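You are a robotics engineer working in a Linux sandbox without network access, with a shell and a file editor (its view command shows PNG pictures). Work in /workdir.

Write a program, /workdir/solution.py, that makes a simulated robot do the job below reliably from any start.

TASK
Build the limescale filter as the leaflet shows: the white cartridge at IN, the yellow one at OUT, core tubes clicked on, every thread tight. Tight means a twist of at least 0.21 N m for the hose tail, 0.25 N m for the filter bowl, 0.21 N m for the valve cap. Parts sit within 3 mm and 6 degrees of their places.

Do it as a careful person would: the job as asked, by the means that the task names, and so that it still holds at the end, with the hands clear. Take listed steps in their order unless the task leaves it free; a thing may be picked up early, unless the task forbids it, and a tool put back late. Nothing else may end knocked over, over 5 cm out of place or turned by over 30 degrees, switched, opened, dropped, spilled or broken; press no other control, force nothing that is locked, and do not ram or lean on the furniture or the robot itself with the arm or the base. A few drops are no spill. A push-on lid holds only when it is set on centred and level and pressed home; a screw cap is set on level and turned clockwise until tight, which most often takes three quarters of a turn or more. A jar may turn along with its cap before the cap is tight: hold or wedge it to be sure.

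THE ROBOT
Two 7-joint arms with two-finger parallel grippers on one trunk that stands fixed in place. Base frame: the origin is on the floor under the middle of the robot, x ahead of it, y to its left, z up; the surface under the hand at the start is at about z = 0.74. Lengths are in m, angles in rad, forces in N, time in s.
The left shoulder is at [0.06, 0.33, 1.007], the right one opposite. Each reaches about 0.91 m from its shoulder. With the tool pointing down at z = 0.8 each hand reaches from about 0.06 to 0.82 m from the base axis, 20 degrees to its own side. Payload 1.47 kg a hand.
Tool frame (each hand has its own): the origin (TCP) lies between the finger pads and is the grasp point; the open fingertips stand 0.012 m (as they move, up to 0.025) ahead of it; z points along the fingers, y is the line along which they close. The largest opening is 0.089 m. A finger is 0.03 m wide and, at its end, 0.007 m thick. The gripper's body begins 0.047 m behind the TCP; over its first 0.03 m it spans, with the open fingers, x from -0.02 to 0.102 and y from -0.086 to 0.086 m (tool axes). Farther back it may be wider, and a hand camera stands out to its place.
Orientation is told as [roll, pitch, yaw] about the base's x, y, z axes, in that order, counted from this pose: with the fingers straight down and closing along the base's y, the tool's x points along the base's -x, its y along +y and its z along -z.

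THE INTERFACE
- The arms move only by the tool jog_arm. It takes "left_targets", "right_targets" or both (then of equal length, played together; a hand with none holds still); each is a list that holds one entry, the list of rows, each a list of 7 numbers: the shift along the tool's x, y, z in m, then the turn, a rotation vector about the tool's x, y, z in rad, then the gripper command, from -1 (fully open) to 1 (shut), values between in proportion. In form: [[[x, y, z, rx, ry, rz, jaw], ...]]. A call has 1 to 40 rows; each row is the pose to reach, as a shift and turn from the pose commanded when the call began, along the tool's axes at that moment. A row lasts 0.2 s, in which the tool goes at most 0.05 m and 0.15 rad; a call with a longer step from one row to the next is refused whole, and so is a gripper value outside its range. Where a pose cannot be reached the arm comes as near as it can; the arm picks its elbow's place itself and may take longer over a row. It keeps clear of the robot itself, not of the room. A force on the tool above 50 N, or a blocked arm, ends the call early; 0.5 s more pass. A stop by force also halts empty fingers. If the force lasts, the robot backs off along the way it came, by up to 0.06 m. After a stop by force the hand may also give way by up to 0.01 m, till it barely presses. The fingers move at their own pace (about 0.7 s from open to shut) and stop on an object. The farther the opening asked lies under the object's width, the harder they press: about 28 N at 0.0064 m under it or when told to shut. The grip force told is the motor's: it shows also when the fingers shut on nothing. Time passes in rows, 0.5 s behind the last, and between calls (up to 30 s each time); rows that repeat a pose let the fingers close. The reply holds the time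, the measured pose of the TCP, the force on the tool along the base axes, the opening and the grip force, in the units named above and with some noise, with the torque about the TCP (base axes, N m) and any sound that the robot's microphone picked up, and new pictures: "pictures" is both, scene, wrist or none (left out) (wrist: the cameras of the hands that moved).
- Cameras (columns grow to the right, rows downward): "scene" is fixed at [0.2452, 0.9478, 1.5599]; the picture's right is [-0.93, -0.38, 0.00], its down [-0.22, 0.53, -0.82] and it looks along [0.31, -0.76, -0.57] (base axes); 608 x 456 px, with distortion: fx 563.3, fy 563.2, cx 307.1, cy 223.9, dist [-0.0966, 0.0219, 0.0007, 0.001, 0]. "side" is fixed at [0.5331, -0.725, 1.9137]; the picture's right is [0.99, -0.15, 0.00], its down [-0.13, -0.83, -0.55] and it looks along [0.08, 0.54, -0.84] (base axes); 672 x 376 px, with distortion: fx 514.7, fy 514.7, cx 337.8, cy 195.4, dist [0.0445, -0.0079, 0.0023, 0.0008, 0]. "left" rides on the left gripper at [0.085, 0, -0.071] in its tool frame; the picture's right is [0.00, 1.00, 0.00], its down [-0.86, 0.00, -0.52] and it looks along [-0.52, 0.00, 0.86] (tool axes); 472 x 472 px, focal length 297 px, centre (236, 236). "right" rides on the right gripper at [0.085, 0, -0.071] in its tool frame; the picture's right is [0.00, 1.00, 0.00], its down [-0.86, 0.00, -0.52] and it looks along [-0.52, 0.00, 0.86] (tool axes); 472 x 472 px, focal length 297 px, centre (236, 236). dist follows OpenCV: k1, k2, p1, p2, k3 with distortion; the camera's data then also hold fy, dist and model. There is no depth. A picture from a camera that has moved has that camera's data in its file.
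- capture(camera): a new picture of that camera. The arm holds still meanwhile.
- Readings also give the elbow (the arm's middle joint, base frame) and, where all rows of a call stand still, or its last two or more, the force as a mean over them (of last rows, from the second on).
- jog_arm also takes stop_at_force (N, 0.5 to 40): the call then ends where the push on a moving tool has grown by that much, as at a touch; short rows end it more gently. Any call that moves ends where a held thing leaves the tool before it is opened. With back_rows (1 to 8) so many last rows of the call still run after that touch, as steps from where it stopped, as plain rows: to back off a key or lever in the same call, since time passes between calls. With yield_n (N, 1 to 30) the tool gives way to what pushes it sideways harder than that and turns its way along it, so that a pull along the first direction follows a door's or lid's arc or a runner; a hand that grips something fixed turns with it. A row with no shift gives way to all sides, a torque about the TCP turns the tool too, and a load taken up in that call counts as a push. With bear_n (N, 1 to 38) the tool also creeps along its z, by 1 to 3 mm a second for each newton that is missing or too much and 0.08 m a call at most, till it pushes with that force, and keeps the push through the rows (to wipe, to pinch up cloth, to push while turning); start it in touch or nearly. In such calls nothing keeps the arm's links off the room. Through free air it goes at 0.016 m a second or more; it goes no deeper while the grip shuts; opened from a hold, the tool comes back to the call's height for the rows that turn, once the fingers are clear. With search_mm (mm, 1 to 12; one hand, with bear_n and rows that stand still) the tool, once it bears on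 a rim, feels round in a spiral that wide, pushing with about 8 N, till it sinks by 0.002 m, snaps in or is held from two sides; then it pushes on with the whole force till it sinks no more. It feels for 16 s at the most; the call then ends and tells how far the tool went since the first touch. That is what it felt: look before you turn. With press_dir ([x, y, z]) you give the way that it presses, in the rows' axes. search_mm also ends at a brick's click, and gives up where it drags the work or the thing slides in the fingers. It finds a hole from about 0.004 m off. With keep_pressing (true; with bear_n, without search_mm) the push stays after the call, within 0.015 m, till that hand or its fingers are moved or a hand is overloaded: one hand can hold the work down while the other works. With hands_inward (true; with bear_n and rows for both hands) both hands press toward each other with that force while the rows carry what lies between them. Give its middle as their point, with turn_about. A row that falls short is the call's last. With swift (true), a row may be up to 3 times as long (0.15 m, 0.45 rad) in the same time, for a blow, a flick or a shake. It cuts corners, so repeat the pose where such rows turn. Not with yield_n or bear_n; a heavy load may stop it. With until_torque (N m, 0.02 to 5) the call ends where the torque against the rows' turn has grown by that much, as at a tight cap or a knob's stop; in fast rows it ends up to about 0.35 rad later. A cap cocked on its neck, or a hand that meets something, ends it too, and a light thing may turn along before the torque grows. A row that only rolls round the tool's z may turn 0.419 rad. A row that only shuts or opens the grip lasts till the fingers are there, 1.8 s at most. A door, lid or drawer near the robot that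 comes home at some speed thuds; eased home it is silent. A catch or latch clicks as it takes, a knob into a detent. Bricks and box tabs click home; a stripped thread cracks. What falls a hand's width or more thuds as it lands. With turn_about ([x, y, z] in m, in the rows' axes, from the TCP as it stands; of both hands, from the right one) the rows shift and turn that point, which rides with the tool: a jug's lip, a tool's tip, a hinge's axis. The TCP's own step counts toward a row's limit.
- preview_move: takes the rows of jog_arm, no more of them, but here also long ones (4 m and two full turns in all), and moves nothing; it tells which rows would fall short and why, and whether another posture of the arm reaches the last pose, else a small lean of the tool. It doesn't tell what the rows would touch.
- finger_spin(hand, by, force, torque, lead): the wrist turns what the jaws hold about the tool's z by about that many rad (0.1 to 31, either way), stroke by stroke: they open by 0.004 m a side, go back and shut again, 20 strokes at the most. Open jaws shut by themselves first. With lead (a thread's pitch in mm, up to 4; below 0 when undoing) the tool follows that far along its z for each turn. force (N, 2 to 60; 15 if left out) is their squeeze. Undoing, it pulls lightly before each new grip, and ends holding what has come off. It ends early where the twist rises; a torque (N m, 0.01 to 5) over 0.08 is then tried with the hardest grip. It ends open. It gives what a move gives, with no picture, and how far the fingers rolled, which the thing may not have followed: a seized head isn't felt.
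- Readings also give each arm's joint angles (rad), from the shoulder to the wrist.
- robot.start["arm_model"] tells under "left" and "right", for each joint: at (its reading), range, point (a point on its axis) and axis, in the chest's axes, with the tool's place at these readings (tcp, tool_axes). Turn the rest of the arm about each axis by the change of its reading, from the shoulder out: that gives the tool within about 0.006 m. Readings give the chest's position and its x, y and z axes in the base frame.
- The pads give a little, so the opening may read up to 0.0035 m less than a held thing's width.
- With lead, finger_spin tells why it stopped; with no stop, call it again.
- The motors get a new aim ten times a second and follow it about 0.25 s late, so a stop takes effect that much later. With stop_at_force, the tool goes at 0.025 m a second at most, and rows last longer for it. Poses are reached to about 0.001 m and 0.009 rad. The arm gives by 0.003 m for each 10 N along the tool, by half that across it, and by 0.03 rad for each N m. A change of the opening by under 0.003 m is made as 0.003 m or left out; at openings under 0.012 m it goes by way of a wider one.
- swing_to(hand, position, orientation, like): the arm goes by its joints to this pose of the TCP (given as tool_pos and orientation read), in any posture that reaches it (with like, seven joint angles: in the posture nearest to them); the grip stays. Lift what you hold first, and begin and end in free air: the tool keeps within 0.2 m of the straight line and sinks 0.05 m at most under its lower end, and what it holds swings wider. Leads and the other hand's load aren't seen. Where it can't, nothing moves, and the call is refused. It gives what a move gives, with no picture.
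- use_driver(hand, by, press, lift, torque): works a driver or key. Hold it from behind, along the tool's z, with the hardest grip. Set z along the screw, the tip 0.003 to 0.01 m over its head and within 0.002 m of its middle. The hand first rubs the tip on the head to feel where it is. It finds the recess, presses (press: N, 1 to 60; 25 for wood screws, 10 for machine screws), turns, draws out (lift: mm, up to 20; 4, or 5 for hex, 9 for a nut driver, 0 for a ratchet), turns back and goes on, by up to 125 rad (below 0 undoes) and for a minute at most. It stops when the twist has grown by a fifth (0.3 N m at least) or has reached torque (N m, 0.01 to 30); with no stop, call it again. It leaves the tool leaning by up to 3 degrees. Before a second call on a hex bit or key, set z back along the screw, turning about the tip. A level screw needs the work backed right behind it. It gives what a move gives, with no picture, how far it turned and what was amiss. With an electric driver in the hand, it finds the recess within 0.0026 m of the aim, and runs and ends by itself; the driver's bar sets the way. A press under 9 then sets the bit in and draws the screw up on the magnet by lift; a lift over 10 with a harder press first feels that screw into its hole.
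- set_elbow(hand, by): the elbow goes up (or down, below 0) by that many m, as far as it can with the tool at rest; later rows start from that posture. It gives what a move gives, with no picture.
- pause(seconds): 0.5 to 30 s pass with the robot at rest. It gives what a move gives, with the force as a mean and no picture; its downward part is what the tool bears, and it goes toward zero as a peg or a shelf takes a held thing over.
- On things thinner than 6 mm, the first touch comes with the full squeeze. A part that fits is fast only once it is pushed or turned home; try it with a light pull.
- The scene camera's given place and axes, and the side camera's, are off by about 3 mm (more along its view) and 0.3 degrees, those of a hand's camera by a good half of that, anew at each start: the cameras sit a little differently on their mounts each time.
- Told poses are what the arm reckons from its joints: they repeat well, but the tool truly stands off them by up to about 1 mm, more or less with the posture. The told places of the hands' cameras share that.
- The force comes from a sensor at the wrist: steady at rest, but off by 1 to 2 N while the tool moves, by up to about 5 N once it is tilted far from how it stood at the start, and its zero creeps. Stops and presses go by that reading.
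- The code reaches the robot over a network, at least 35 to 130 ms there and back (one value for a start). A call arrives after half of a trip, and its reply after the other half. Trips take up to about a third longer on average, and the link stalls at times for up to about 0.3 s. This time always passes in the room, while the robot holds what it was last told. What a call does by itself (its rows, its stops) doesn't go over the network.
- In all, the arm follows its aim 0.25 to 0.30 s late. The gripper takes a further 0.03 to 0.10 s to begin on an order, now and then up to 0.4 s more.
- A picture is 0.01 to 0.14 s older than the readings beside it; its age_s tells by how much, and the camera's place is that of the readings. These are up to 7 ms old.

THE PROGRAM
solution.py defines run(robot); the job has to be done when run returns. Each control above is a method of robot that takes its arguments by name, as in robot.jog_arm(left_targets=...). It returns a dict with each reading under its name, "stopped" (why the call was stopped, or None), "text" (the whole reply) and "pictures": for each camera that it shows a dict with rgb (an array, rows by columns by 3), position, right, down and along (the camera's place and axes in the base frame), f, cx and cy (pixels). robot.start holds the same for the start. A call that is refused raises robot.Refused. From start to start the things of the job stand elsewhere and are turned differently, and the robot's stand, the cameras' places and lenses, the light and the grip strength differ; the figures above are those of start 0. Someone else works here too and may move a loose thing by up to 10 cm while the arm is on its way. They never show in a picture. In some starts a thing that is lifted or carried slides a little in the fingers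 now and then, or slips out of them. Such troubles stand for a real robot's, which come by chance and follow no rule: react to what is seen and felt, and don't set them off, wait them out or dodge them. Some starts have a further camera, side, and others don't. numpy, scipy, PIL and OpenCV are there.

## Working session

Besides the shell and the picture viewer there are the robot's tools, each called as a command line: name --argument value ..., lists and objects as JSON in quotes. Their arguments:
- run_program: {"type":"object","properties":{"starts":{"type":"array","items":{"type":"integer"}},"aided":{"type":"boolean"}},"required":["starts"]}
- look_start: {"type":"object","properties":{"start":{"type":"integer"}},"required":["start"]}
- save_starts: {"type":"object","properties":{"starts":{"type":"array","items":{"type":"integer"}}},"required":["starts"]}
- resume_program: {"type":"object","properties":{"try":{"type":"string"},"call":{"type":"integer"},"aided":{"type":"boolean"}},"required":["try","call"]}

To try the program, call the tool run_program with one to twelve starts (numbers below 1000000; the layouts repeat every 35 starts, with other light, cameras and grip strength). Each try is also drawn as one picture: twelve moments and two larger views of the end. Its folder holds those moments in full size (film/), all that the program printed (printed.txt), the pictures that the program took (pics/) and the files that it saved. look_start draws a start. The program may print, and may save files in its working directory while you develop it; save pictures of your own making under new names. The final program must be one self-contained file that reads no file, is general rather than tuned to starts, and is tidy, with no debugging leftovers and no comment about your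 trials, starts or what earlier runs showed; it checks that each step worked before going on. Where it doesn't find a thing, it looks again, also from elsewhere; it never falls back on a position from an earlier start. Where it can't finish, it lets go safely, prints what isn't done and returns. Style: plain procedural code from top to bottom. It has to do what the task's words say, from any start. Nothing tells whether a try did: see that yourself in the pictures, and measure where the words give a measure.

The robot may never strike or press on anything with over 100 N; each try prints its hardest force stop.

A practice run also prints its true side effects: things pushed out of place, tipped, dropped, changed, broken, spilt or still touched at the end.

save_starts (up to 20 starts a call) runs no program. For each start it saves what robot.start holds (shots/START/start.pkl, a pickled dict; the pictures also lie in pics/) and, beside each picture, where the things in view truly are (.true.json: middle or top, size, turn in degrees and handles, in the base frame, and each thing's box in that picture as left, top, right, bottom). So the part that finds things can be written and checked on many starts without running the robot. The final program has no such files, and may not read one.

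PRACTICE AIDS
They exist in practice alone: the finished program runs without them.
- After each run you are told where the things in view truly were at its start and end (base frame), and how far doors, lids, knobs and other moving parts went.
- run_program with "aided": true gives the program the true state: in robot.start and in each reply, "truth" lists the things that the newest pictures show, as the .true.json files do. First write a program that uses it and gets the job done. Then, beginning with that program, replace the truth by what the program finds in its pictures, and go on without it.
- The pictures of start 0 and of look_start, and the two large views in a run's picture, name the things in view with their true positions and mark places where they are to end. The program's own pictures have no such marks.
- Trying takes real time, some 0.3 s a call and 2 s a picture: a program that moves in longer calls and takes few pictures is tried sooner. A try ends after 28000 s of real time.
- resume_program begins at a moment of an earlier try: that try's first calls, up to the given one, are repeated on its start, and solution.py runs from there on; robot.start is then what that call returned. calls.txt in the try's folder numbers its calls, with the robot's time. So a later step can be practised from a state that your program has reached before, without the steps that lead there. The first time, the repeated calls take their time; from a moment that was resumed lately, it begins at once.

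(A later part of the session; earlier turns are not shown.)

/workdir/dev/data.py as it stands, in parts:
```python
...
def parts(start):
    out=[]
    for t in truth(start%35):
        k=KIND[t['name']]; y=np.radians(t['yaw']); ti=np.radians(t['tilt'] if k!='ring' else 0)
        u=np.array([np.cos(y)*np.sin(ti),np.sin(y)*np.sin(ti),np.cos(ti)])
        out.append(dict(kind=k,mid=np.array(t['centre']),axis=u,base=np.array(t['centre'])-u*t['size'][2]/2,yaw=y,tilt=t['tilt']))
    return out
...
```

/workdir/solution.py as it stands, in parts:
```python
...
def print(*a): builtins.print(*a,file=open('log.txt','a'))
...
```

View /workdir/start0/pics/000_scene.png

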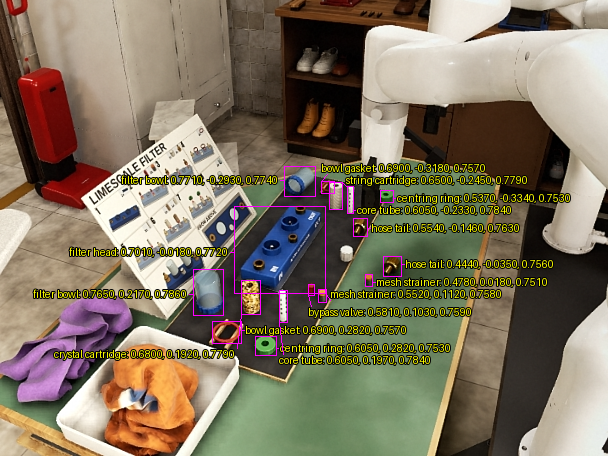

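```bash
cd /workdir; cat dev/fit0.py dev/headfit.py dev/partfit.py dev/data.py dev/mont.py dev/vis0.py truth_all.py; cat solution.py
```

```text
import sys; sys.path.insert(0,'/workdir/dev')
from vis0 import *
from scipy.ndimage import map_coordinates
def view(f):
    c=load(f); c['axes']=np.stack([c['right'],c['down'],c['along']],1)
    u,_,vt=np.linalg.svd(c['axes']); c['axes']=u@vt
    c['img']=cv2.GaussianBlur(c['rgb'].astype(np.float32),(0,0),0.6); c['name']=f; c['hand']='left' if 'left' in f else 'right'
    return c
def corrected(c,k):
    return c['position']+c['axes']@k[:3], c['axes']@Rot.from_rotvec(k[3:]).as_matrix()
def pj(c,k,P):
    e,A=corrected(c,k); d=(P-e)@A
    return np.stack([c['cx']+c['f']*d[:,0]/d[:,2],c['cy']+c['f']*d[:,1]/d[:,2]],1)-0.5
def finger_mask():
    m=np.zeros((472,472),np.uint8)
    cv2.fillPoly(m,[np.array([[0,385],[86,281],[112,281],[131,315],[128,350],[60,472],[0,472]]),np.array([[472,385],[386,281],[360,281],[343,315],[346,350],[412,472],[472,472]])],1)
    m[455:]=1
    return m
FM=finger_mask()
def edges(c,uv,n,reach):
    t=np.arange(-reach-1,reach+1.01,0.5)
    q=(uv[:,None]+t[None,:,None]*n[:,None]).astype(np.float32)
    s=cv2.remap(c['img'],q[...,0],q[...,1],cv2.INTER_CUBIC,borderMode=cv2.BORDER_REPLICATE)
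    g=np.linalg.norm(s[:,2:]-s[:,:-2],axis=2); t=t[1:-1]
    peak=(g[:,1:-1]>=g[:,:-2])&(g[:,1:-1]>=g[:,2:])
    sc=peak*np.minimum(g[:,1:-1],60)*np.exp(-0.5*(t[1:-1]/reach*1.3)**2)
    i=sc.argmax(1)+1; r=np.arange(len(i)); a,b,d=g[r,i-1],g[r,i],g[r,i+1]
    off=t[i]+0.5*np.clip(0.5*(a-d)/np.minimum(a-2*b+d,-1e-6),-1,1)
    return off,np.clip((b-3)/20,0,1)*(sc.max(1)>0)
def solve(x,model,views,reaches,sig,x0=None,verbose=True):
    x=np.array(x,float); x0=x.copy() if x0 is None else x0; sig=np.array(sig,float)
    for reach in reaches:
        obs=[]
        for c in views:
            P,T,vis,k=model(x,c); uv=pj(c,k,P); t=pj(c,k,P+1e-4*T)-uv; t/=np.linalg.norm(t,axis=1)[:,None]+1e-12
            n=t[:,::-1]*[1,-1]; iu=np.clip(uv.round().astype(int),0,471)
            vis=vis&(uv.min(1)>3)&(uv.max(1)<468)&(FM[iu[:,1],iu[:,0]]==0)
            off,w=edges(c,uv,n,reach); obs.append((uv+off[:,None]*n,n,w*vis))
        def res(x):
            o=[]
            for c,(q,n,w) in zip(views,obs):
                P,T,vis,k=model(x,c); o.append(((pj(c,k,P)-q)*n).sum(1))
            return np.concatenate(o)
        W=np.concatenate([o[2] for o in obs]); r0=res(x)
        J=np.stack([(res(x+np.eye(len(x))[i]*sig[i]*1e-3)-r0)/1e-3 for i in range(len(x))],1)
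        d=np.zeros(len(x))
        for it in range(6):
            r=r0+J@d; w=W/(1+(r/(0.25*reach+0.1))**2)
            d=np.linalg.solve((J.T*w)@J+np.eye(len(x)),-(J.T*w)@r0-(x-x0)/sig)
        x=x+d*sig
        if verbose: print(reach,'rms',np.sqrt((w*r*r).sum()/w.sum()).round(3),int(w.sum()))
    return x
def draw(x,model,views,out,zoom=3,pad=15,cols=3,size=620):
    ims=[]
    for c in views:
        P,T,vis,k=model(x,c); uv=pj(c,k,P)[vis]; uv=uv[(uv.min(1)>0)&(uv.max(1)<472)]
        if not len(uv): continue
        m=(uv.min(0)+uv.max(0))/2; h=(uv.max(0)-uv.min(0)).max()/2+pad; z=size/2/h
        M=np.array([[-z,0,size/2+z*m[0]],[0,-z,size/2+z*m[1]]])
        im=cv2.warpAffine(c['rgb'],M,(size,size),flags=cv2.INTER_CUBIC); im=(255*(im/255.)**0.7).astype(np.uint8)
        for p in uv@M[:,:2].T+M[:,2]: cv2.circle(im,tuple((p*16).round().astype(int)),14,(255,0,255),-1,cv2.LINE_AA,4)
        ims.append(im)
    while len(ims)%cols: ims.append(ims[0]*0)
    Image.fromarray(np.vstack([np.hstack(ims[i:i+cols]) for i in range(0,len(ims),cols)])).save(out)
def circle(c,r,n=32):
    a=np.arange(n)*2*np.pi/n; e=np.stack([np.cos(a),np.sin(a),0*a],1)
    return np.array(c)+r*e, np.stack([-e[:,1],e[:,0],0*a],1)
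def line(a,b,n=20):
    a,b=np.array(a),np.array(b); return a+np.linspace(0.08,0.92,n)[:,None]*(b-a), np.tile((b-a)/np.linalg.norm(b-a),(n,1))
from fit0 import *
import glob
names='x y yaw z port neck vy rp rpi rn rni rv rvi rpin zn zv zpin ztop L W Lp Wp zp'.split()
x0=[0.705,-0.019,-np.pi/2,0.7925, .118,.052,-.030,.0124,.0082,.0218,.018,.0102,.0063,.003,0.004,0,-0.001,-0.014,.137,.041,.145,.054,-0.043]
sig=[.003,.003,.01,.003]+[.002]*19
def model(x,c):
    d=dict(zip(names,x)); k=x[23:29] if c['hand']=='left' else x[29:35]
    L=[]
    for s in(-1,1):
        L+=[circle([s*d['port'],0,0],d['rp']),circle([s*d['port'],0,0],d['rpi'])]
        L+=[circle([s*d['neck'],0,d['zn']],d['rn']),circle([s*d['neck'],0,d['zn']],d['rni']),circle([s*d['neck'],0,d['zpin']],d['rpin'],12)]
    L+=[circle([0,d['vy'],d['zv']],d['rv']),circle([0,d['vy'],d['zv']],d['rvi'])]
    l,w,z=d['L'],d['W'],d['ztop']
    o=-0.004; L+=[line([-l,w+o,z],[l,w+o,z]),line([-l,o-w,z],[-l,w+o,z],8),line([l,o-w,z],[l,w+o,z],8)]
    l,w,z=d['Lp'],d['Wp'],d['zp']
    L+=[line([-l,o-w,z],[l,o-w,z]),line([-l,o-w,z],[-l,o-0.7*w,z],5),line([l,o-w,z],[l,o-0.7*w,z],5)]
    R=Rot.from_euler('z',d['yaw']).as_matrix()
    P=np.vstack([a for a,b in L])@R.T+[d['x'],d['y'],d['z']]; T=np.vstack([b for a,b in L])@R.T
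    vis=np.ones(len(P),bool)
    if c['name'].split('/')[-1] in('005_left.png','006_left.png','007_left.png','018_right.png'): vis[-66:]=False
    return P,T,vis,k
if __name__=='__main__':
    V=[view(f'/workdir/runs/004_start0/pics/{n}.png') for n in '002_left 003_left 005_left 006_left 007_left 010_left 015_right 017_right 018_right'.split()]+[view(f'/workdir/runs/003_start0/pics/{n}.png') for n in '002_left 012_left 013_left 014_left 017_left'.split()]
    x=np.array(x0+[0]*12); s=np.array(sig+([.002]*3+[.003]*3)*2)
    s1=s.copy(); s1[4:23]=1e-5
    x=solve(x,model,V,[5,4],s1)
    x=solve(x,model,V,[4,3,3,2,2,1.5,1.5],s,np.array(x0+[0]*12))
    print({n:round(float(v)*1000,2) for n,v in zip(names,x)}); print((x[23:]*1000).round(2).reshape(2,6)); np.save('/workdir/dev/k0.npy',x[23:])
    draw(x,model,V[:1]+V[3:4]+V[7:8],'/workdir/pics/m.png')
from fit0 import *
K=np.load('k0.npy')
def outline(cyls,bores,b,u,eye,n=36):
    u=u/np.linalg.norm(u); w=eye-b; h=w@u; w=w-h*u; dist=np.linalg.norm(w); e1=w/dist; e2=np.cross(u,e1); A=np.stack([e1,e2,u],1)
    P=[];T=[];S=[]
    for r,h0,h1 in cyls:
        for z in(h0,h1):
            p,t=circle([0,0,z],r,n);P.append(p);T.append(t)
        c=min(r/dist,1); s=np.sqrt(1-c*c)
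        for sg in(-1,1):
            p,t=line([r*c,sg*r*s,h0],[r*c,sg*r*s,h1],10);P.append(p);T.append(t)
    n0=sum(map(len,P))
    for r,z in bores:
        p,t=circle([0,0,z],r,n);P.append(p);T.append(t)
    P=np.vstack(P);T=np.vstack(T); D=np.array([dist,0,h])-P; vis=np.ones(len(P),bool)
    for r,h0,h1 in cyls:
        r,h0,h1=r-2e-4,h0+1e-4,h1-1e-4
        a=(D[:,:2]**2).sum(1);bb=(P[:,:2]*D[:,:2]).sum(1);cc=(P[:,:2]**2).sum(1)-r*r;q=bb*bb-a*cc;sq=np.sqrt(np.maximum(q,0))
        z0=(h0-P[:,2])/D[:,2];z1=(h1-P[:,2])/D[:,2]
        vis&=~((q>0)&(np.maximum(np.maximum((-bb-sq)/a,np.minimum(z0,z1)),0)<np.minimum((-bb+sq)/a,np.maximum(z0,z1))))
    return b+P@A.T,T@A.T,vis
def fitpart(name,b,u,dims,shape,files,out):
    V=[view('/workdir/runs/'+{'3':'003','4':'004'}[f[0]]+'_start0/pics/'+f[2:]+'.png') for f in files.split()]
    nm=list(dims); u=np.array(u,float); lying=abs(u[2])<0.5
    def model(x,c):
        k=K[:6] if c['hand']=='left' else K[6:]
        cy,bo=shape(**dict(zip(nm,x[6:])))
        return (*outline(cy,bo,x[:3],Rot.from_rotvec(x[3:6]).apply(u),corrected(c,k)[0]),k)
    x0=np.array(list(b)+[0,0,0]+[v/1000 for v in dims.values()]); s=np.array([.002,.002,.0005]+[0.02 if lying else 1e-4]*3+[.001]*len(nm))
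    s1=s.copy(); s1[6:]=1e-5
    x=solve(x0,model,V,[5,4],s1,verbose=False); x=solve(x,model,V,[4,3,3,2,2,1.5],s,x0,verbose=False)
    print(name,(x[:3]*1000).round(1),np.degrees(x[3:6]).round(1),{n:round(float(v)*1000,2) for n,v in zip(nm,x[6:])})
    draw(x,model,V[:3],out,size=310)
if __name__=='__main__':
    o=[f'/tmp/p{i}.png' for i in range(10)]
    fitpart('strainer',[.552,.112,.747],[0,0,1],dict(r=7,R=8,h=19,H=23),lambda r,R,h,H:([(r,0,h),(R,h,H)],[]),'3:018_left 3:023_left 3:022_left',o[0])
    fitpart('valve',[.581,.103,.747],[0,0,1],dict(r=5.6,R=6,h=19,H=24),lambda r,R,h,H:([(r,0,h),(R,h,H)],[]),'3:018_left 3:023_left 3:017_left 3:022_left',o[1])
    fitpart('cap',[.552,-.045,.747],[0,0,1],dict(r=14,H=25),lambda r,H:([(r,0,H)],[]),'3:019_left 3:017_left 4:025_right 4:039_right 3:022_left',o[2])
    fitpart('tail',[.5544,-.1705,.763],[-0.017,1,0],dict(R=15.6,r=6,h=25,H=49),lambda r,R,h,H:([(R,0,h),(r,h,H)],[]),'4:025_right 4:039_right 3:000_left',o[3])
    fitpart('tube',[.605,.197,.747],[0,0,1],dict(r=7,H=75),lambda r,H:([(r,0,H)],[]),'3:023_left 3:025_left 3:027_left 4:011_left',o[4])
    fitpart('string',[.65,-.245,.747],[0,0,1],dict(r=17,H=64,ri=7.5),lambda r,H,ri:([(r,0,H)],[(ri,H)]),'4:019_right 4:015_right 3:000_right',o[5])
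    fitpart('crystal',[.68,.192,.747],[0,0,1],dict(r=17,H=64,ri=7.5),lambda r,H,ri:([(r,0,H)],[(ri,H)]),'3:025_left 3:027_left 4:012_left 4:011_left 3:023_left',o[6])
    fitpart('ring',[.605,.282,.747],[0,0,1],dict(r=20,H=12,ri=7.5),lambda r,H,ri:([(r,0,H)],[(ri,H)]),'3:030_left 3:027_left 3:025_left 3:028_left 3:023_left',o[7])
    fitpart('gasket',[.69,.282,.755],[0,0,1],dict(r=28,H=4,ri=22.5),lambda r,H,ri:([(r,0,H)],[(ri,H)]),'3:028_left 3:027_left 3:025_left 3:030_left',o[8])
    fitpart('bowl',[.7758,-.2538,.7745],[-0.122,-0.992,-0.017],dict(R=27,r=25,h=14,H=79),lambda r,R,h,H:([(R,0,h),(r,h,H)],[]),'4:021_right 4:022_right 4:019_right',o[9])
    I=[np.array(Image.open(f)) for f in o]; Image.fromarray(np.hstack([np.vstack(I[:5]),np.vstack(I[5:])])).save('/workdir/pics/m.png')
import sys,glob,os; sys.path.insert(0,'/workdir'); 
import numpy as np, json
os.chdir('/workdir')
from truth_all import truth
KIND={'mesh strainer':'strainer','bowl gasket':'gasket','string cartridge':'white','crystal cartridge':'yellow','centring ring':'ring','bypass valve':'valve','hose tail':'tail','core tube':'tube','filter bowl':'bowl','filter head':'head'}
def parts(start):
    out=[]
    for t in truth(start%35):
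        k=KIND[t['name']]; y=np.radians(t['yaw']); ti=np.radians(t['tilt'] if k!='ring' else 0)
        u=np.array([np.cos(y)*np.sin(ti),np.sin(y)*np.sin(ti),np.cos(ti)])
        out.append(dict(kind=k,mid=np.array(t['centre']),axis=u,base=np.array(t['centre'])-u*t['size'][2]/2,yaw=y,tilt=t['tilt']))
    return out
RUNS=sorted(glob.glob('/workdir/runs/00[56]_start*'))
def startof(d): return int(d.split('start')[-1])
def wrist(d): return sorted(f for f in glob.glob(d+'/pics/*.png') if f.endswith(('left.png','right.png')))
import sys
from PIL import Image,ImageDraw
def mont(files,out,cols=3,scale=1.0,rot=False,crop=None):
    ims=[Image.open(f).convert('RGB') for f in files]
    if crop: ims=[i.crop(crop) for i in ims]
    if rot: ims=[i.rotate(180) for i in ims]
    w=int(max(i.width for i in ims)*scale);h=int(max(i.height for i in ims)*scale)
    M=Image.new('RGB',(w*cols,h*((len(ims)+cols-1)//cols)))
    for k,(f,i) in enumerate(zip(files,ims)):
        i=i.resize((int(i.width*scale),int(i.height*scale)),Image.LANCZOS); ImageDraw.Draw(i).text((3,3),f.split('/')[-1],fill='magenta')
        M.paste(i,((k%cols)*w,(k//cols)*h))
    M.save(out)
if __name__=='__main__':
    import argparse
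    a=argparse.ArgumentParser();a.add_argument('files',nargs='+');a.add_argument('-o',default='/workdir/pics/m.png');a.add_argument('-c',type=int,default=3);a.add_argument('-s',type=float,default=1);a.add_argument('-r',action='store_true');a.add_argument('--crop')
    a=a.parse_args(); mont(a.files,a.o,a.c,a.s,a.r,tuple(map(int,a.crop.split(','))) if a.crop else None)
import numpy as np, json, cv2
from PIL import Image
from scipy.spatial.transform import Rotation as Rot
R0=np.diag([-1.,1.,-1.])
def rpy(r=0,p=0,y=0): return Rot.from_euler('xyz',[r,p,y]).as_matrix()@R0
def load(f):
    d=json.load(open(f[:-4]+'.json')); d={k:(np.array(v) if isinstance(v,list) else v) for k,v in d.items()}
    d['rgb']=np.array(Image.open(f).convert('RGB')); return d
def proj(c,P):
    d=np.asarray(P)-c['position']; z=d@c['along']
    return np.stack([c['cx']+c['f']*(d@c['right'])/z,c['cy']+c['f']*(d@c['down'])/z],-1)
def ray(c,uv):
    uv=np.asarray(uv,float); return c['along']+((uv[...,0]-c['cx'])/c['f'])[...,None]*c['right']+((uv[...,1]-c['cy'])/c['f'])[...,None]*c['down']
def rect(c,o,a,b,ar,br,s=0.00025):
    A,B=np.meshgrid(np.arange(*ar,s),np.arange(*br,s))
    uv=proj(c,np.asarray(o)+A[...,None]*np.asarray(a)+B[...,None]*np.asarray(b)).astype(np.float32)-0.5
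    return cv2.remap(c['rgb'],uv[...,0],uv[...,1],cv2.INTER_CUBIC)
def grid(im,ar,br,s,g=0.01,lab=2):
    im=im.copy()
    for k in range(int(np.ceil(ar[0]/g)),int(ar[1]/g)+1):
        x=int(round((k*g-ar[0])/s)); im[::4,min(x,im.shape[1]-1)]=(0,255,255) if k else (255,0,0)
        if k%lab==0: cv2.putText(im,str(round(k*g*1000)),(x-8,10),0,0.35,(255,255,0))
    for k in range(int(np.ceil(br[0]/g)),int(br[1]/g)+1):
        y=int(round((k*g-br[0])/s)); im[min(y,im.shape[0]-1),::4]=(0,255,255) if k else (255,0,0)
        if k%lab==0: cv2.putText(im,str(round(k*g*1000)),(0,y+3),0,0.35,(255,255,0))
    return im
import json,glob,sys
def truth(s):
    T={}
    for f in glob.glob(f'shots/{s}/pics/*.true.json'):
        for t in json.load(open(f))['things']:
            T[(t['name'],tuple(t['centre']))]=t
    return sorted(T.values(),key=lambda t:(t['name'],t['centre'][1]))
if __name__=='__main__':
  for s in map(int,sys.argv[1:]):
    print('--',s, [f.split('_')[-1] for f in glob.glob(f'shots/{s}/pics/*.png')])
    for t in truth(s):
        print('  ',t['name'],t['centre'],t['size'],t['yaw'],t['tilt'],t['foot_top_z'],{k:v for k,v in t.items() if k not in('name','centre','size','yaw','tilt','foot_top_z','box')} or '')
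import numpy as np, json, pickle
from scipy.spatial.transform import Rotation as Rot
R0=np.diag([-1.,1.,-1.])
S={}
def rpy(r=0,p=0,y=0): return Rot.from_euler('xyz',[r,p,y]).as_matrix()@R0
def note(r):
    S['r']=r; return r
def pose(h):
    r=S['r']; return np.array(r[h+'_tool_pos']), rpy(*r[h+'_orientation'])
def jawcmd(gap): return float(np.clip(1-2*gap/0.089,-1,1))
def rows_to(h,p,R,jaw,step=0.045,turn=0.14,hold=0):
    p0,Ra=pose(h)
    d=Ra.T@(np.array(p)-p0); rv=Rot.from_matrix(Ra.T@R).as_rotvec()
    n=int(max(1,np.ceil(np.linalg.norm(d)/step),np.ceil(np.linalg.norm(rv)/turn)))
    rows=[[*(d*k/n),*(rv*k/n),jaw] for k in range(1,n+1)]
    return [[float(v) for v in r] for r in rows+[rows[-1]]*hold]
def move(h,p=None,R=None,gap=None,step=0.045,turn=0.14,hold=0,**kw):
    p0,Ra=pose(h)
    if p is None:p=p0
    if R is None:R=Ra
    if gap is not None: S['jaw',h]=jawcmd(gap)
    while True:
        rows=rows_to(h,p,R,S.get(('jaw',h),-1.),step,turn,hold)
        r=note(S['robot'].jog_arm(**{h+'_targets':[rows[:40]]},**kw))
        if len(rows)<=40 or r['stopped']: break
    return r
def show(h,tag=''):
    r=S['r']; print(tag,'t',r['clock'],h,r[h+'_tool_pos'],r[h+'_orientation'],'F',r[h+'_contact_force'],'T',r[h+'_torque'],'gap',r[h+'_finger_gap'],r[h+'_gripper_force'],'stop',r['stopped'])
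def init(robot):
    S.clear(); S['robot']=robot; note(robot.start)
    for h in('left','right'):
        if robot.start[h+'_gripper_force']>5: S['jaw',h]=1.
        else: S['jaw',h]=jawcmd(robot.start[h+'_finger_gap'])
def cap(c):
    return S['robot'].capture(camera=c)['pictures'][c]
import time, os, builtins
def print(*a): builtins.print(*a,file=open('log.txt','a'))
def both(L,Rr,pictures='wrist'):
    out={}
    n=0
    for h,(p,yaw) in (('left',L),('right',Rr)):
        p0,Ra=pose(h); y0=S.get(('yaw',h),0.)
        n=max(n,np.linalg.norm(np.array(p)-p0)/0.045,abs(yaw-y0)/0.14)
    n=int(np.ceil(n))
    for h,(p,yaw) in (('left',L),('right',Rr)):
        p0,Ra=pose(h); y0=S.get(('yaw',h),0.); S['yaw',h]=yaw
        rows=[[*map(float,Ra.T@(np.array(p)-p0)*k/n),*map(float,Rot.from_matrix(Ra.T@rpy(0,0,y0+(yaw-y0)*k/n)).as_rotvec()),-1.] for k in range(1,n+1)]
        out[h+'_targets']=[rows+rows[-1:]]
    t=time.time()
    r=note(S['robot'].jog_arm(**out,pictures=pictures)); print('real %.1f'%(time.time()-t),'clock',r['clock'],r['stopped'],r['left_tool_pos'],r['left_joint angles'][6],r['right_tool_pos'],r['right_joint angles'][6])
    return r
def run(robot):
    init(robot); print(os.getcwd(),os.path.exists('/workdir/dev/k0.npy'),time.time())
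    hd=[t for t in robot.start['truth'] if t['name']=='filter head'][0]['centre']
    both(([0.45,0.17,1.0],0.),([0.45,-0.08,1.0],0.))
    both(([0.45,0.42,1.0],0.4),([0.45,-0.31,1.0],-0.2))
    both(([0.68,0.42,1.0],0.4),([0.68,-0.31,1.0],-0.2))
    both(([0.66,0.17,1.0],0.),([0.66,-0.08,1.0],0.))
    pk={'left':([0.35,0.45,1.0],0.8),'right':([0.35,-0.45,1.0],-0.8)}
    for h,s in(('left',1),('right',-1)):
        sh=np.array([0.06,0.33*s]); d=np.array(hd[:2])-sh; q=sh+d*min(1,0.675/np.linalg.norm(d)); az=np.arctan2(d[1],d[0])
        for k,(z,a) in enumerate([(0.93,0.4),(0.93,1.9),(0.93,3.4)]):
            me=([q[0],q[1],z],az+s*a)
            if k==0 and h=='right': both(pk['left'],([0.5,-0.3,1.0],-0.5),'none')
            both(me if h=='left' else pk['left'],me if h=='right' else pk['right'],'none'); t=time.time(); cap(h); print('cap %.1f'%(time.time()-t))
    h='right'; p=np.array([0.6,-0.1,0.93]); R=rpy(0,0,-0.7)
    move(h,p,R)
    def err(tag):
        q,Q=pose(h); print(tag,((q-p)*1000).round(1),(Rot.from_matrix(Q@R.T).as_rotvec()*1000).round(0))
    err('arrive')
    for i in range(3): note(robot.pause(seconds=0.5)); err('pause')
    for i in range(3): note(robot.jog_arm(right_targets=[[[0,0,0,0,0,0,-1]]])); err('zero')
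    for i in range(5): move(h,p,R); err('corr')
    for i in range(4):
        p=p+[0.0005,0,0]; note(robot.jog_arm(right_targets=[[[*map(float,R.T@[0.0005,0,0]),0,0,0,-1]]])); err('rel')
    for i in range(3):
        p=p+[0,0,-0.01]; note(robot.jog_arm(right_targets=[[[0,0,0.005,0,0,0,-1],[0,0,0.01,0,0,0,-1]]])); err('down')
    for i in range(2):
        p=p+[0,0,-0.01]; note(robot.jog_arm(right_targets=[[[0,0,0.01,0,0,0,-1]]],stop_at_force=5)); err('downf')
    print(robot.preview_move(right_targets=[[[0,0,0.01,0,0,0,-1]]]))
    print(robot.preview_move(right_targets=[[[0,0,0.01,0,0,0,-1],[-0.3,0,0.01,0,0,0,-1],[0,0,0,0,0,-1.5,-1]]]))
    print(time.time())
```

```bash
cd /workdir; cat > /tmp/l.py <<'E'
import sys; sys.path.insert(0,'/workdir/dev')
from data import *
for s in range(35):
    P=parts(s); h=[p for p in P if p['kind']=='head'][0]
    print(s,h['mid'][:2],round(np.degrees(h['yaw'])),' '.join(f"{p['kind'][:2]}{p['mid'][0]*100:.0f},{p['mid'][1]*100:.0f}"+(f"/{p['tilt']}" if p['tilt'] else '') for p in P if p['kind'] in('tail','bowl','valve','strainer','white','yellow')))
E
python3 /tmp/l.py; python3 truth_all.py 2 8
```

```text
0 [ 0.701 -0.018] -90 va58,10 ye68,19 bo77,-29/91 bo76,22 ta55,-15/90 ta44,-4/90 st48,2 st55,11 wh65,-24
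1 [0.687 0.087] -91 va49,16 ye65,29 bo72,-22/91 bo72,32 ta51,-7/90 ta40,12/90 st49,-1 st38,3 wh70,-14
2 [ 0.651 -0.018] -90 va43,-2 ye63,19 bo78,-28/98 bo72,22 ta49,-24/90 ta54,12 st41,2 st52,8 wh63,-25
3 [ 0.651 -0.018] -90 va50,4 ye63,17 bo78,-24/84 bo72,22 ta52,-13/90 ta50,8/110 st53,-1 st54,9 wh61,-24
4 [0.701 0.032] -90 va52,-6/90 ye70,27 bo80,-22/92 bo76,27 ta53,-10/90 ta59,11/90 st43,5 st50,10 wh66,-18
5 [0.663 0.071] -95 va54,4 ye64,31 bo72,-17/91 bo72,28/91 ta42,-7/110 ta43,22/90 st49,2 st50,6 wh63,-13
6 [0.651 0.132] -90 va49,12 ye64,33 bo72,-12/91 bo72,37 ta51,-9/90 ta45,12/90 st52,2 st42,5 wh63,-8
7 [0.651 0.032] -90 va55,14 ye63,24 bo72,-33/90 bo72,27 ta51,-20/90 ta50,14/90 st50,-0 st55,18 wh63,-18
8 [0.701 0.082] -90 va49,20 ye69,29 bo80,-15/91 bo78,30/91 ta56,-5/90 ta59,22 st54,10 st54,17 wh69,-14
9 [0.651 0.032] -90 va43,16 ye65,24 bo69,-20/91 bo73,26/91 ta51,-17/90 ta48,-1/90 st42,4 st53,13 wh63,-18
10 [0.651 0.082] -90 va42,10 ye64,31 bo77,-23/83 bo72,32 ta44,-6/110 ta54,10/90 st49,-1 st47,14/90 wh73,-14
11 [0.651 0.082] -90 va50,17 ye65,32 bo73,-26/91 bo71,27/91 ta51,-10/90 ta54,5/90 st51,-3 st50,4 wh62,-15
12 [0.701 0.032] -90 va55,1 ye68,22 bo80,-24/91 bo76,27 ta55,-10/110 ta44,2/90 st60,0 st52,8/90 wh68,-18
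13 [0.651 0.082] -90 va50,12 ye64,31 bo72,-25/91 bo72,29/91 ta51,-8/90 ta38,16/90 st53,16 st50,22 wh63,-13
14 [0.651 0.082] -90 va53,-3 ye64,27 bo72,-14/91 bo72,32 ta72,-23/90 ta42,3/90 st52,19 st44,22 wh62,-15
15 [0.701 0.082] -90 va46,8 ye68,29 bo54,-13/91 bo76,32 ta76,-26/90 ta54,10/90 st59,11 st55,17 wh78,-17
16 [ 0.651 -0.018] -90 va44,-10 ye63,19 bo76,-33/90 bo72,22 ta50,-20/110 ta43,12/90 st47,1/90 st42,4 wh70,-25
17 [0.651 0.082] -90 va45,9 ye63,29 bo78,-23/98 bo72,31/91 ta46,-6/109 ta48,16/90 st41,8 st54,10 wh70,-22
18 [0.651 0.082] -90 va43,20 ye60,30 bo74,-12/91 bo72,32 ta44,-6/110 ta42,8/90 st42,3 st42,14 wh64,-13
19 [0.651 0.132] -90 va48,28 ye63,34 bo75,-8/90 bo72,37 ta51,-8/90 ta40,10/90 st46,8 st50,18 wh63,-8
20 [0.651 0.082] -90 va45,-0 ye61,28 bo75,-23/91 bo72,32 ta51,-9/90 ta51,22/90 st54,9 st43,14 wh63,-13
21 [0.639 0.111] 84 va51,15 ye60,31 bo74,-13/91 bo72,32 ta52,-7/90 ta47,0/90 st41,4 st43,10 wh67,-14
22 [0.701 0.132] -90 va54,5 ye66,37 bo78,-8/91 bo76,37 ta79,-20/90 ta56,26/90 st58,4 st52,15/90 wh68,-8
23 [0.701 0.132] -90 va56,17 ye68,34 bo83,-9/84 bo75,35/91 ta65,-10/90 ta46,17/110 st46,5 st54,13 wh76,-17
24 [0.736 0.079] 90 va47,16 ye66,28 bo79,-16/91 bo76,32 ta59,-6 ta56,21/90 st55,-2 st56,15 wh66,-13
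25 [0.727 0.183] -78 va50,21 ye65,40 bo77,-9/91 bo77,40/91 ta53,-4/90 ta59,15/90 st55,14 st50,17 wh68,-3
26 [0.651 0.082] -90 va48,14 ye63,29 bo75,-21/93 bo72,32 ta44,-10/110 ta54,22 st38,8 st40,13 wh61,-13
27 [0.701 0.032] -90 va52,8 ye70,22 bo83,-24/83 bo76,27 ta54,-11/90 ta57,-0/90 st48,0 st52,1 wh64,-20
28 [0.651 0.082] -90 va47,22/90 ye65,29 bo78,-17/83 bo73,31/91 ta50,-5/90 ta41,17/90 st51,4 st42,5 wh65,-15
29 [0.651 0.082] -90 va50,17 ye63,29 bo73,-20/91 bo69,30/91 ta49,-10/90 ta54,20/90 st42,7 st43,12 wh61,-13
30 [0.679 0.085] -86 va47,-3/90 ye65,29 bo78,-16/99 bo72,32 ta55,-8/90 ta50,22/90 st55,3 st41,12 wh62,-14
31 [0.701 0.032] -90 va55,9 ye68,23 bo77,-28/91 bo76,25/91 ta80,-20/90 ta47,12/110 st55,-6 st58,0 wh72,-17
32 [0.663 0.001] 92 va41,-12 ye60,21 bo50,-23/90 bo72,22 ta53,-16/90 ta55,5/90 st42,6 st48,11 wh61,-24
33 [0.651 0.132] -90 va47,3 ye60,32 bo74,-8/91 bo72,37 ta72,-22/90 ta42,24/90 st43,5 st54,18 wh63,-8
34 [ 0.651 -0.018] -90 va41,5 ye61,16 bo75,-28/92 bo72,22 ta46,-21/110 ta55,12/90 st42,-6 st55,1 wh63,-23
-- 2 ['scene.png', 'left.png', 'right.png', 'side.png']
   bowl gasket [0.64, -0.318, 0.757] [0.056, 0.056, 0.004] -90.0 0 [0.755, 0.759] 
   bowl gasket [0.64, 0.282, 0.757] [0.056, 0.056, 0.004] -90.0 0 [0.755, 0.759] 
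   bypass valve [0.427, -0.025, 0.752] [0.012, 0.012, 0.024] -127.0 0 [0.74, 0.764] 
   centring ring [0.502, -0.306, 0.753] [0.04, 0.04, 0.012] 153.0 0 [0.747, 0.759] 
   centring ring [0.558, 0.254, 0.753] [0.04, 0.04, 0.012] 170.0 0 [0.747, 0.759] 
   core tube [0.555, -0.233, 0.784] [0.014, 0.014, 0.075] -90.0 0 [0.747, 0.822] 
   core tube [0.555, 0.197, 0.784] [0.014, 0.014, 0.075] -90.0 0 [0.747, 0.822] 
   crystal cartridge [0.63, 0.192, 0.779] [0.035, 0.035, 0.064] -90.0 0 [0.747, 0.811] 
   filter bowl [0.778, -0.284, 0.771] [0.055, 0.055, 0.079] 45.0 98 [0.738, 0.803] 
   filter bowl [0.715, 0.217, 0.786] [0.055, 0.055, 0.079] -90.0 0 [0.747, 0.826] 
   filter head [0.651, -0.018, 0.772] [0.29, 0.108, 0.05] -90.0 0 [0.747, 0.797] 
   hose tail [0.491, -0.24, 0.763] [0.032, 0.032, 0.049] -145.0 90 [0.747, 0.779] 
   hose tail [0.54, 0.122, 0.771] [0.032, 0.032, 0.049] -90.0 0 [0.747, 0.796] 
   mesh strainer [0.407, 0.017, 0.751] [0.016, 0.016, 0.023] 126.0 0 [0.74, 0.763] 
   mesh strainer [0.519, 0.079, 0.758] [0.016, 0.016, 0.023] 77.0 0 [0.747, 0.77] 
   string cartridge [0.633, -0.25, 0.779] [0.035, 0.035, 0.064] 141.0 0 [0.747, 0.811] 
-- 8 ['scene.png', 'left.png', 'right.png', 'side.png']
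   bowl gasket [0.69, -0.218, 0.757] [0.056, 0.056, 0.004] -90.0 0 [0.755, 0.759] 
   bowl gasket [0.69, 0.382, 0.757] [0.056, 0.056, 0.004] -90.0 0 [0.755, 0.759] 
   bypass valve [0.489, 0.202, 0.752] [0.012, 0.012, 0.024] 176.0 0 [0.74, 0.764] 
   centring ring [0.545, -0.226, 0.753] [0.04, 0.04, 0.012] 135.0 0 [0.747, 0.759] 
   centring ring [0.49, 0.358, 0.746] [0.04, 0.04, 0.012] -111.0 0 [0.74, 0.752] 
   core tube [0.605, -0.133, 0.784] [0.014, 0.014, 0.075] -90.0 0 [0.747, 0.822] 
   core tube [0.605, 0.297, 0.784] [0.014, 0.014, 0.075] -90.0 0 [0.747, 0.822] 
   crystal cartridge [0.694, 0.288, 0.779] [0.035, 0.035, 0.064] 147.0 0 [0.747, 0.811] 
   filter bowl [0.798, -0.151, 0.774] [0.055, 0.055, 0.079] 73.0 91 [0.745, 0.802] 
   filter bowl [0.775, 0.299, 0.774] [0.055, 0.055, 0.079] 133.0 91 [0.745, 0.802] 
   filter head [0.701, 0.082, 0.772] [0.29, 0.108, 0.05] -90.0 0 [0.747, 0.797] 
   hose tail [0.562, -0.047, 0.763] [0.032, 0.032, 0.049] -39.0 90 [0.747, 0.779] 
   hose tail [0.59, 0.222, 0.771] [0.032, 0.032, 0.049] -90.0 0 [0.747, 0.796] 
   mesh strainer [0.541, 0.104, 0.758] [0.016, 0.016, 0.023] -29.0 0 [0.747, 0.77] 
   mesh strainer [0.541, 0.171, 0.758] [0.016, 0.016, 0.023] -80.0 0 [0.747, 0.77] 
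   string cartridge [0.693, -0.144, 0.779] [0.035, 0.035, 0.064] -18.0 0 [0.747, 0.811] 
```

```bash
cd /workdir; cat > dev/lib1.py <<'E'
import numpy as np, json, pickle, builtins, time
from scipy.spatial.transform import Rotation as Rot
R0=np.diag([-1.,1.,-1.])
S={}
def print(*a): builtins.print(*a,file=open('log.txt','a'))
def rpy(r=0,p=0,y=0): return Rot.from_euler('xyz',[r,p,y]).as_matrix()@R0
def note(r):
    S['r']=r; return r
def pose(h):
    r=S['r']; return np.array(r[h+'_tool_pos']), rpy(*r[h+'_orientation'])
def jawcmd(gap): return float(np.clip(1-2*gap/0.089,-1,1))
def extra(r):
    t=r['text']; keep=[l for l in t.split('\n') if not any(l.startswith(k) for k in('clock','left_','right_','chest','truth','left joints allow','right joints allow'))]
    return ' | '.join(keep)[:500]
def show(h,tag=''):
    r=S['r']; S['n']=S.get('n',0)
    print(f"[{S['n']}]",tag,'t',r['clock'],h[0],r[h+'_tool_pos'],r[h+'_orientation'],'F',r[h+'_contact_force'],'T',r[h+'_torque'],'gap',r[h+'_finger_gap'],r[h+'_gripper_force'],'j7',r[h+'_joint angles'][6],extra(r))
def call(name,**kw):
    S['n']=S.get('n',0)+1
    return getattr(S['robot'],name)(**kw)
def jog(h,rows,**kw):
    return note(call('jog_arm',**{h+'_targets':[[[float(v) for v in r] for r in rows]]},**kw))
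def move(h,p=None,R=None,gap=None,step=0.045,turn=0.14,hold=0,tag=None,**kw):
    p0,Ra=pose(h)
    if gap is not None: S['jaw',h]=jawcmd(gap)
    d=np.zeros(3) if p is None else Ra.T@(np.array(p)-p0); rv=np.zeros(3) if R is None else Rot.from_matrix(Ra.T@R).as_rotvec()
    n=int(max(1,np.ceil(np.linalg.norm(d)/step),np.ceil(np.linalg.norm(rv)/turn)))
    rows=[[*(d*k/n),*(rv*k/n),S['jaw',h]] for k in range(1,n+1)]
    r=jog(h,rows+rows[-1:]*hold,**kw)
    if tag or r['stopped']: show(h,tag or 'move')
    return r
def rel(h,d,**kw): return move(h,pose(h)[0]+np.array(d),**kw)
def grip(h,gap,tag=None): return move(h,gap=gap,hold=1,tag=tag)
def still(h,n=3,tag=None,**kw):
    r=jog(h,[[0,0,0,0,0,0,S['jaw',h]]]*n,**kw)
    if tag: show(h,tag)
    return r
def spin(h,tag='spin',**kw):
    r=note(call('finger_spin',hand=h,**kw)); S['jaw',h]=jawcmd(r[h+'_finger_gap']); show(h,tag); return r
def init(robot):
    S.clear(); S['robot']=robot; note(robot.start)
    for h in('left','right'):
        if robot.start[h+'_gripper_force']>5: S['jaw',h]=1.
        else: S['jaw',h]=jawcmd(robot.start[h+'_finger_gap'])
def cap(c):
    r=call('capture',camera=c); print(f"[{S['n']}] cap",c); S['truth']=r.get('truth'); return r['pictures'][c]
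def tr(name=None):
    cap('scene')
    for t in S['truth'] or []:
        if name is None or any(n in t['name'] for n in name.split()): print('   ',t['name'],t['centre'],t['yaw'],t['tilt'],t['foot_top_z'],{k:v for k,v in t.items() if k not in('name','centre','size','yaw','tilt','foot_top_z','box')} or '')
def tip(gap): return 0.012+np.sqrt(0.055**2-(gap/2-0.009)**2)-0.042
E
cat > dev/e1.py <<'E'
from lib1 import *
def pick(h,xy,z,gap,yaw,safe=0.9,tag=''):
    move(h,[*xy,safe],rpy(0,0,yaw),gap); move(h,[*xy,z+0.03]); move(h,[*xy,z],step=0.015,tag='at '+tag); cap(h)
    grip(h,0,'grip'); move(h,[*xy,safe],tag='lift'); cap(h)
def over(h,xy,z,yaw,safe=0.9):
    move(h,[*xy,safe],rpy(0,0,yaw)); move(h,[*xy,z+0.01]); move(h,[*xy,z],tag='over'); cap(h)
def run(robot):
    init(robot); print(robot.start['text'][:1500])
    move('right',[0.35,-0.45,1.0],rpy(0,0,-0.8))
    h='left'; port=(0.655,0.0996); neck=(0.655,0.034)
    # strainer: tips 10 mm below top
    pick(h,(0.519,0.079),0.770-0.008+tip(0.016),0.035,1.2,tag='strainer')
    over(h,port,0.792+0.003+0.015+tip(0.016),1.2)
    rel(h,[0,0,-0.02],step=0.004,stop_at_force=4,tag='down')
    still(h,3,'search',bear_n=8,search_mm=4); cap(h)
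    grip(h,0.03,'open'); rel(h,[0,0,0.06]); cap(h); tr('strainer head')
    pick(h,(0.54,0.122),0.747+0.008+tip(0.031),0.05,0.6,tag='tail')
    over(h,port,0.792+0.003+0.008+tip(0.031),0.6)
    rel(h,[0,0,-0.02],step=0.004,stop_at_force=4,tag='down')
    still(h,3,'search',bear_n=8,search_mm=4); cap(h); tr('tail head')
    spin(h,by=12,force=15,torque=0.27,lead=1.5); cap(h); tr('tail head')
    grip(h,0.05,'open'); rel(h,[0,0,0.08]); cap(h)
    # gasket
    pick(h,(0.64,0.282),0.7535+tip(0.056),0.07,1.57,tag='gasket')
    over(h,neck,0.796+0.003+tip(0.056),1.57)
    rel(h,[0,0,-0.025],step=0.004,stop_at_force=4,tag='down'); cap(h)
    grip(h,0.07,'open'); rel(h,[0,0,0.08]); cap(h); tr('gasket head')
    pick(h,(0.555,0.197),0.822-0.02+tip(0.014),0.035,1.2,safe=0.92,tag='tube')
    over(h,neck,0.791+0.003+0.055+tip(0.014),1.2,safe=0.92)
    rel(h,[0,0,-0.02],step=0.004,stop_at_force=4,tag='down')
    still(h,3,'search',bear_n=20,search_mm=4); cap(h)
    grip(h,0.035,'open'); rel(h,[0,0,0.06]); cap(h); tr('tube head')
E
cat > solution.py <<'E'
import sys; sys.path.insert(0,'/workdir/dev')
from e1 import run
E
```

```text
(no output)
```

run_program --starts '[2]' --aided true

```text
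start 2: the program ran to its end; ended at 154 s after 75 calls; force stops 0; side effects: scale bowl1 on the floor; picture: runs/007_start2/film.png
truly, at the start (base frame, m): filter head middle [0.651, -0.018, 0.772], turned -90.0 degrees; mesh strainer middle [0.519, 0.079, 0.758], turned 77.0 degrees; bowl gasket middle [0.64, 0.282, 0.757], turned -90.0 degrees; string cartridge middle [0.633, -0.25, 0.779], turned 141.0 degrees; centring ring middle [0.558, 0.254, 0.753], turned 170.0 degrees; mesh strainer middle [0.407, 0.017, 0.751], turned 126.0 degrees; bowl gasket middle [0.64, -0.318, 0.757], turned -90.0 degrees; crystal cartridge middle [0.63, 0.192, 0.779], turned -90.0 degrees; centring ring middle [0.502, -0.306, 0.753], turned 153.0 degrees; bypass valve middle [0.427, -0.025, 0.752], turned -127.0 degrees; hose tail middle [0.54, 0.122, 0.771], turned -90.0 degrees; core tube middle [0.555, 0.197, 0.784], turned -90.0 degrees; filter bowl middle [0.715, 0.217, 0.786], turned -90.0 degrees; hose tail middle [0.491, -0.24, 0.763], turned -145.0 degrees; core tube middle [0.555, -0.233, 0.784], turned -90.0 degrees; filter bowl middle [0.778, -0.284, 0.771], turned 45.0 degrees
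truly, at the end (base frame, m): filter head middle [0.645, -0.017, 0.772], turned -88.0 degrees; mesh strainer middle [0.646, 0.101, 0.792], turned 73.0 degrees; bowl gasket middle [0.62, 0.296, 0.753], turned -132.0 degrees; string cartridge middle [0.632, -0.249, 0.779], turned 142.0 degrees; centring ring middle [0.556, 0.253, 0.753], turned 170.0 degrees; mesh strainer middle [0.407, 0.017, 0.751], turned 126.0 degrees; bowl gasket middle [0.639, -0.317, 0.757], turned -90.0 degrees; crystal cartridge middle [0.627, 0.191, 0.779], turned -90.0 degrees; centring ring middle [0.501, -0.306, 0.753], turned 154.0 degrees; bypass valve middle [0.427, -0.025, 0.752], turned -127.0 degrees; hose tail middle [0.646, 0.101, 0.809], turned -71.0 degrees; core tube middle [0.657, 0.031, 0.818], turned -88.0 degrees; filter bowl middle [0.712, 0.217, 0.786], turned -90.0 degrees; hose tail middle [0.487, -0.255, 0.76], turned -94.0 degrees; core tube middle [0.554, -0.233, 0.784], turned -89.0 degrees; filter bowl middle [1.695, -0.501, 0.027], turned 122.0 degrees
```

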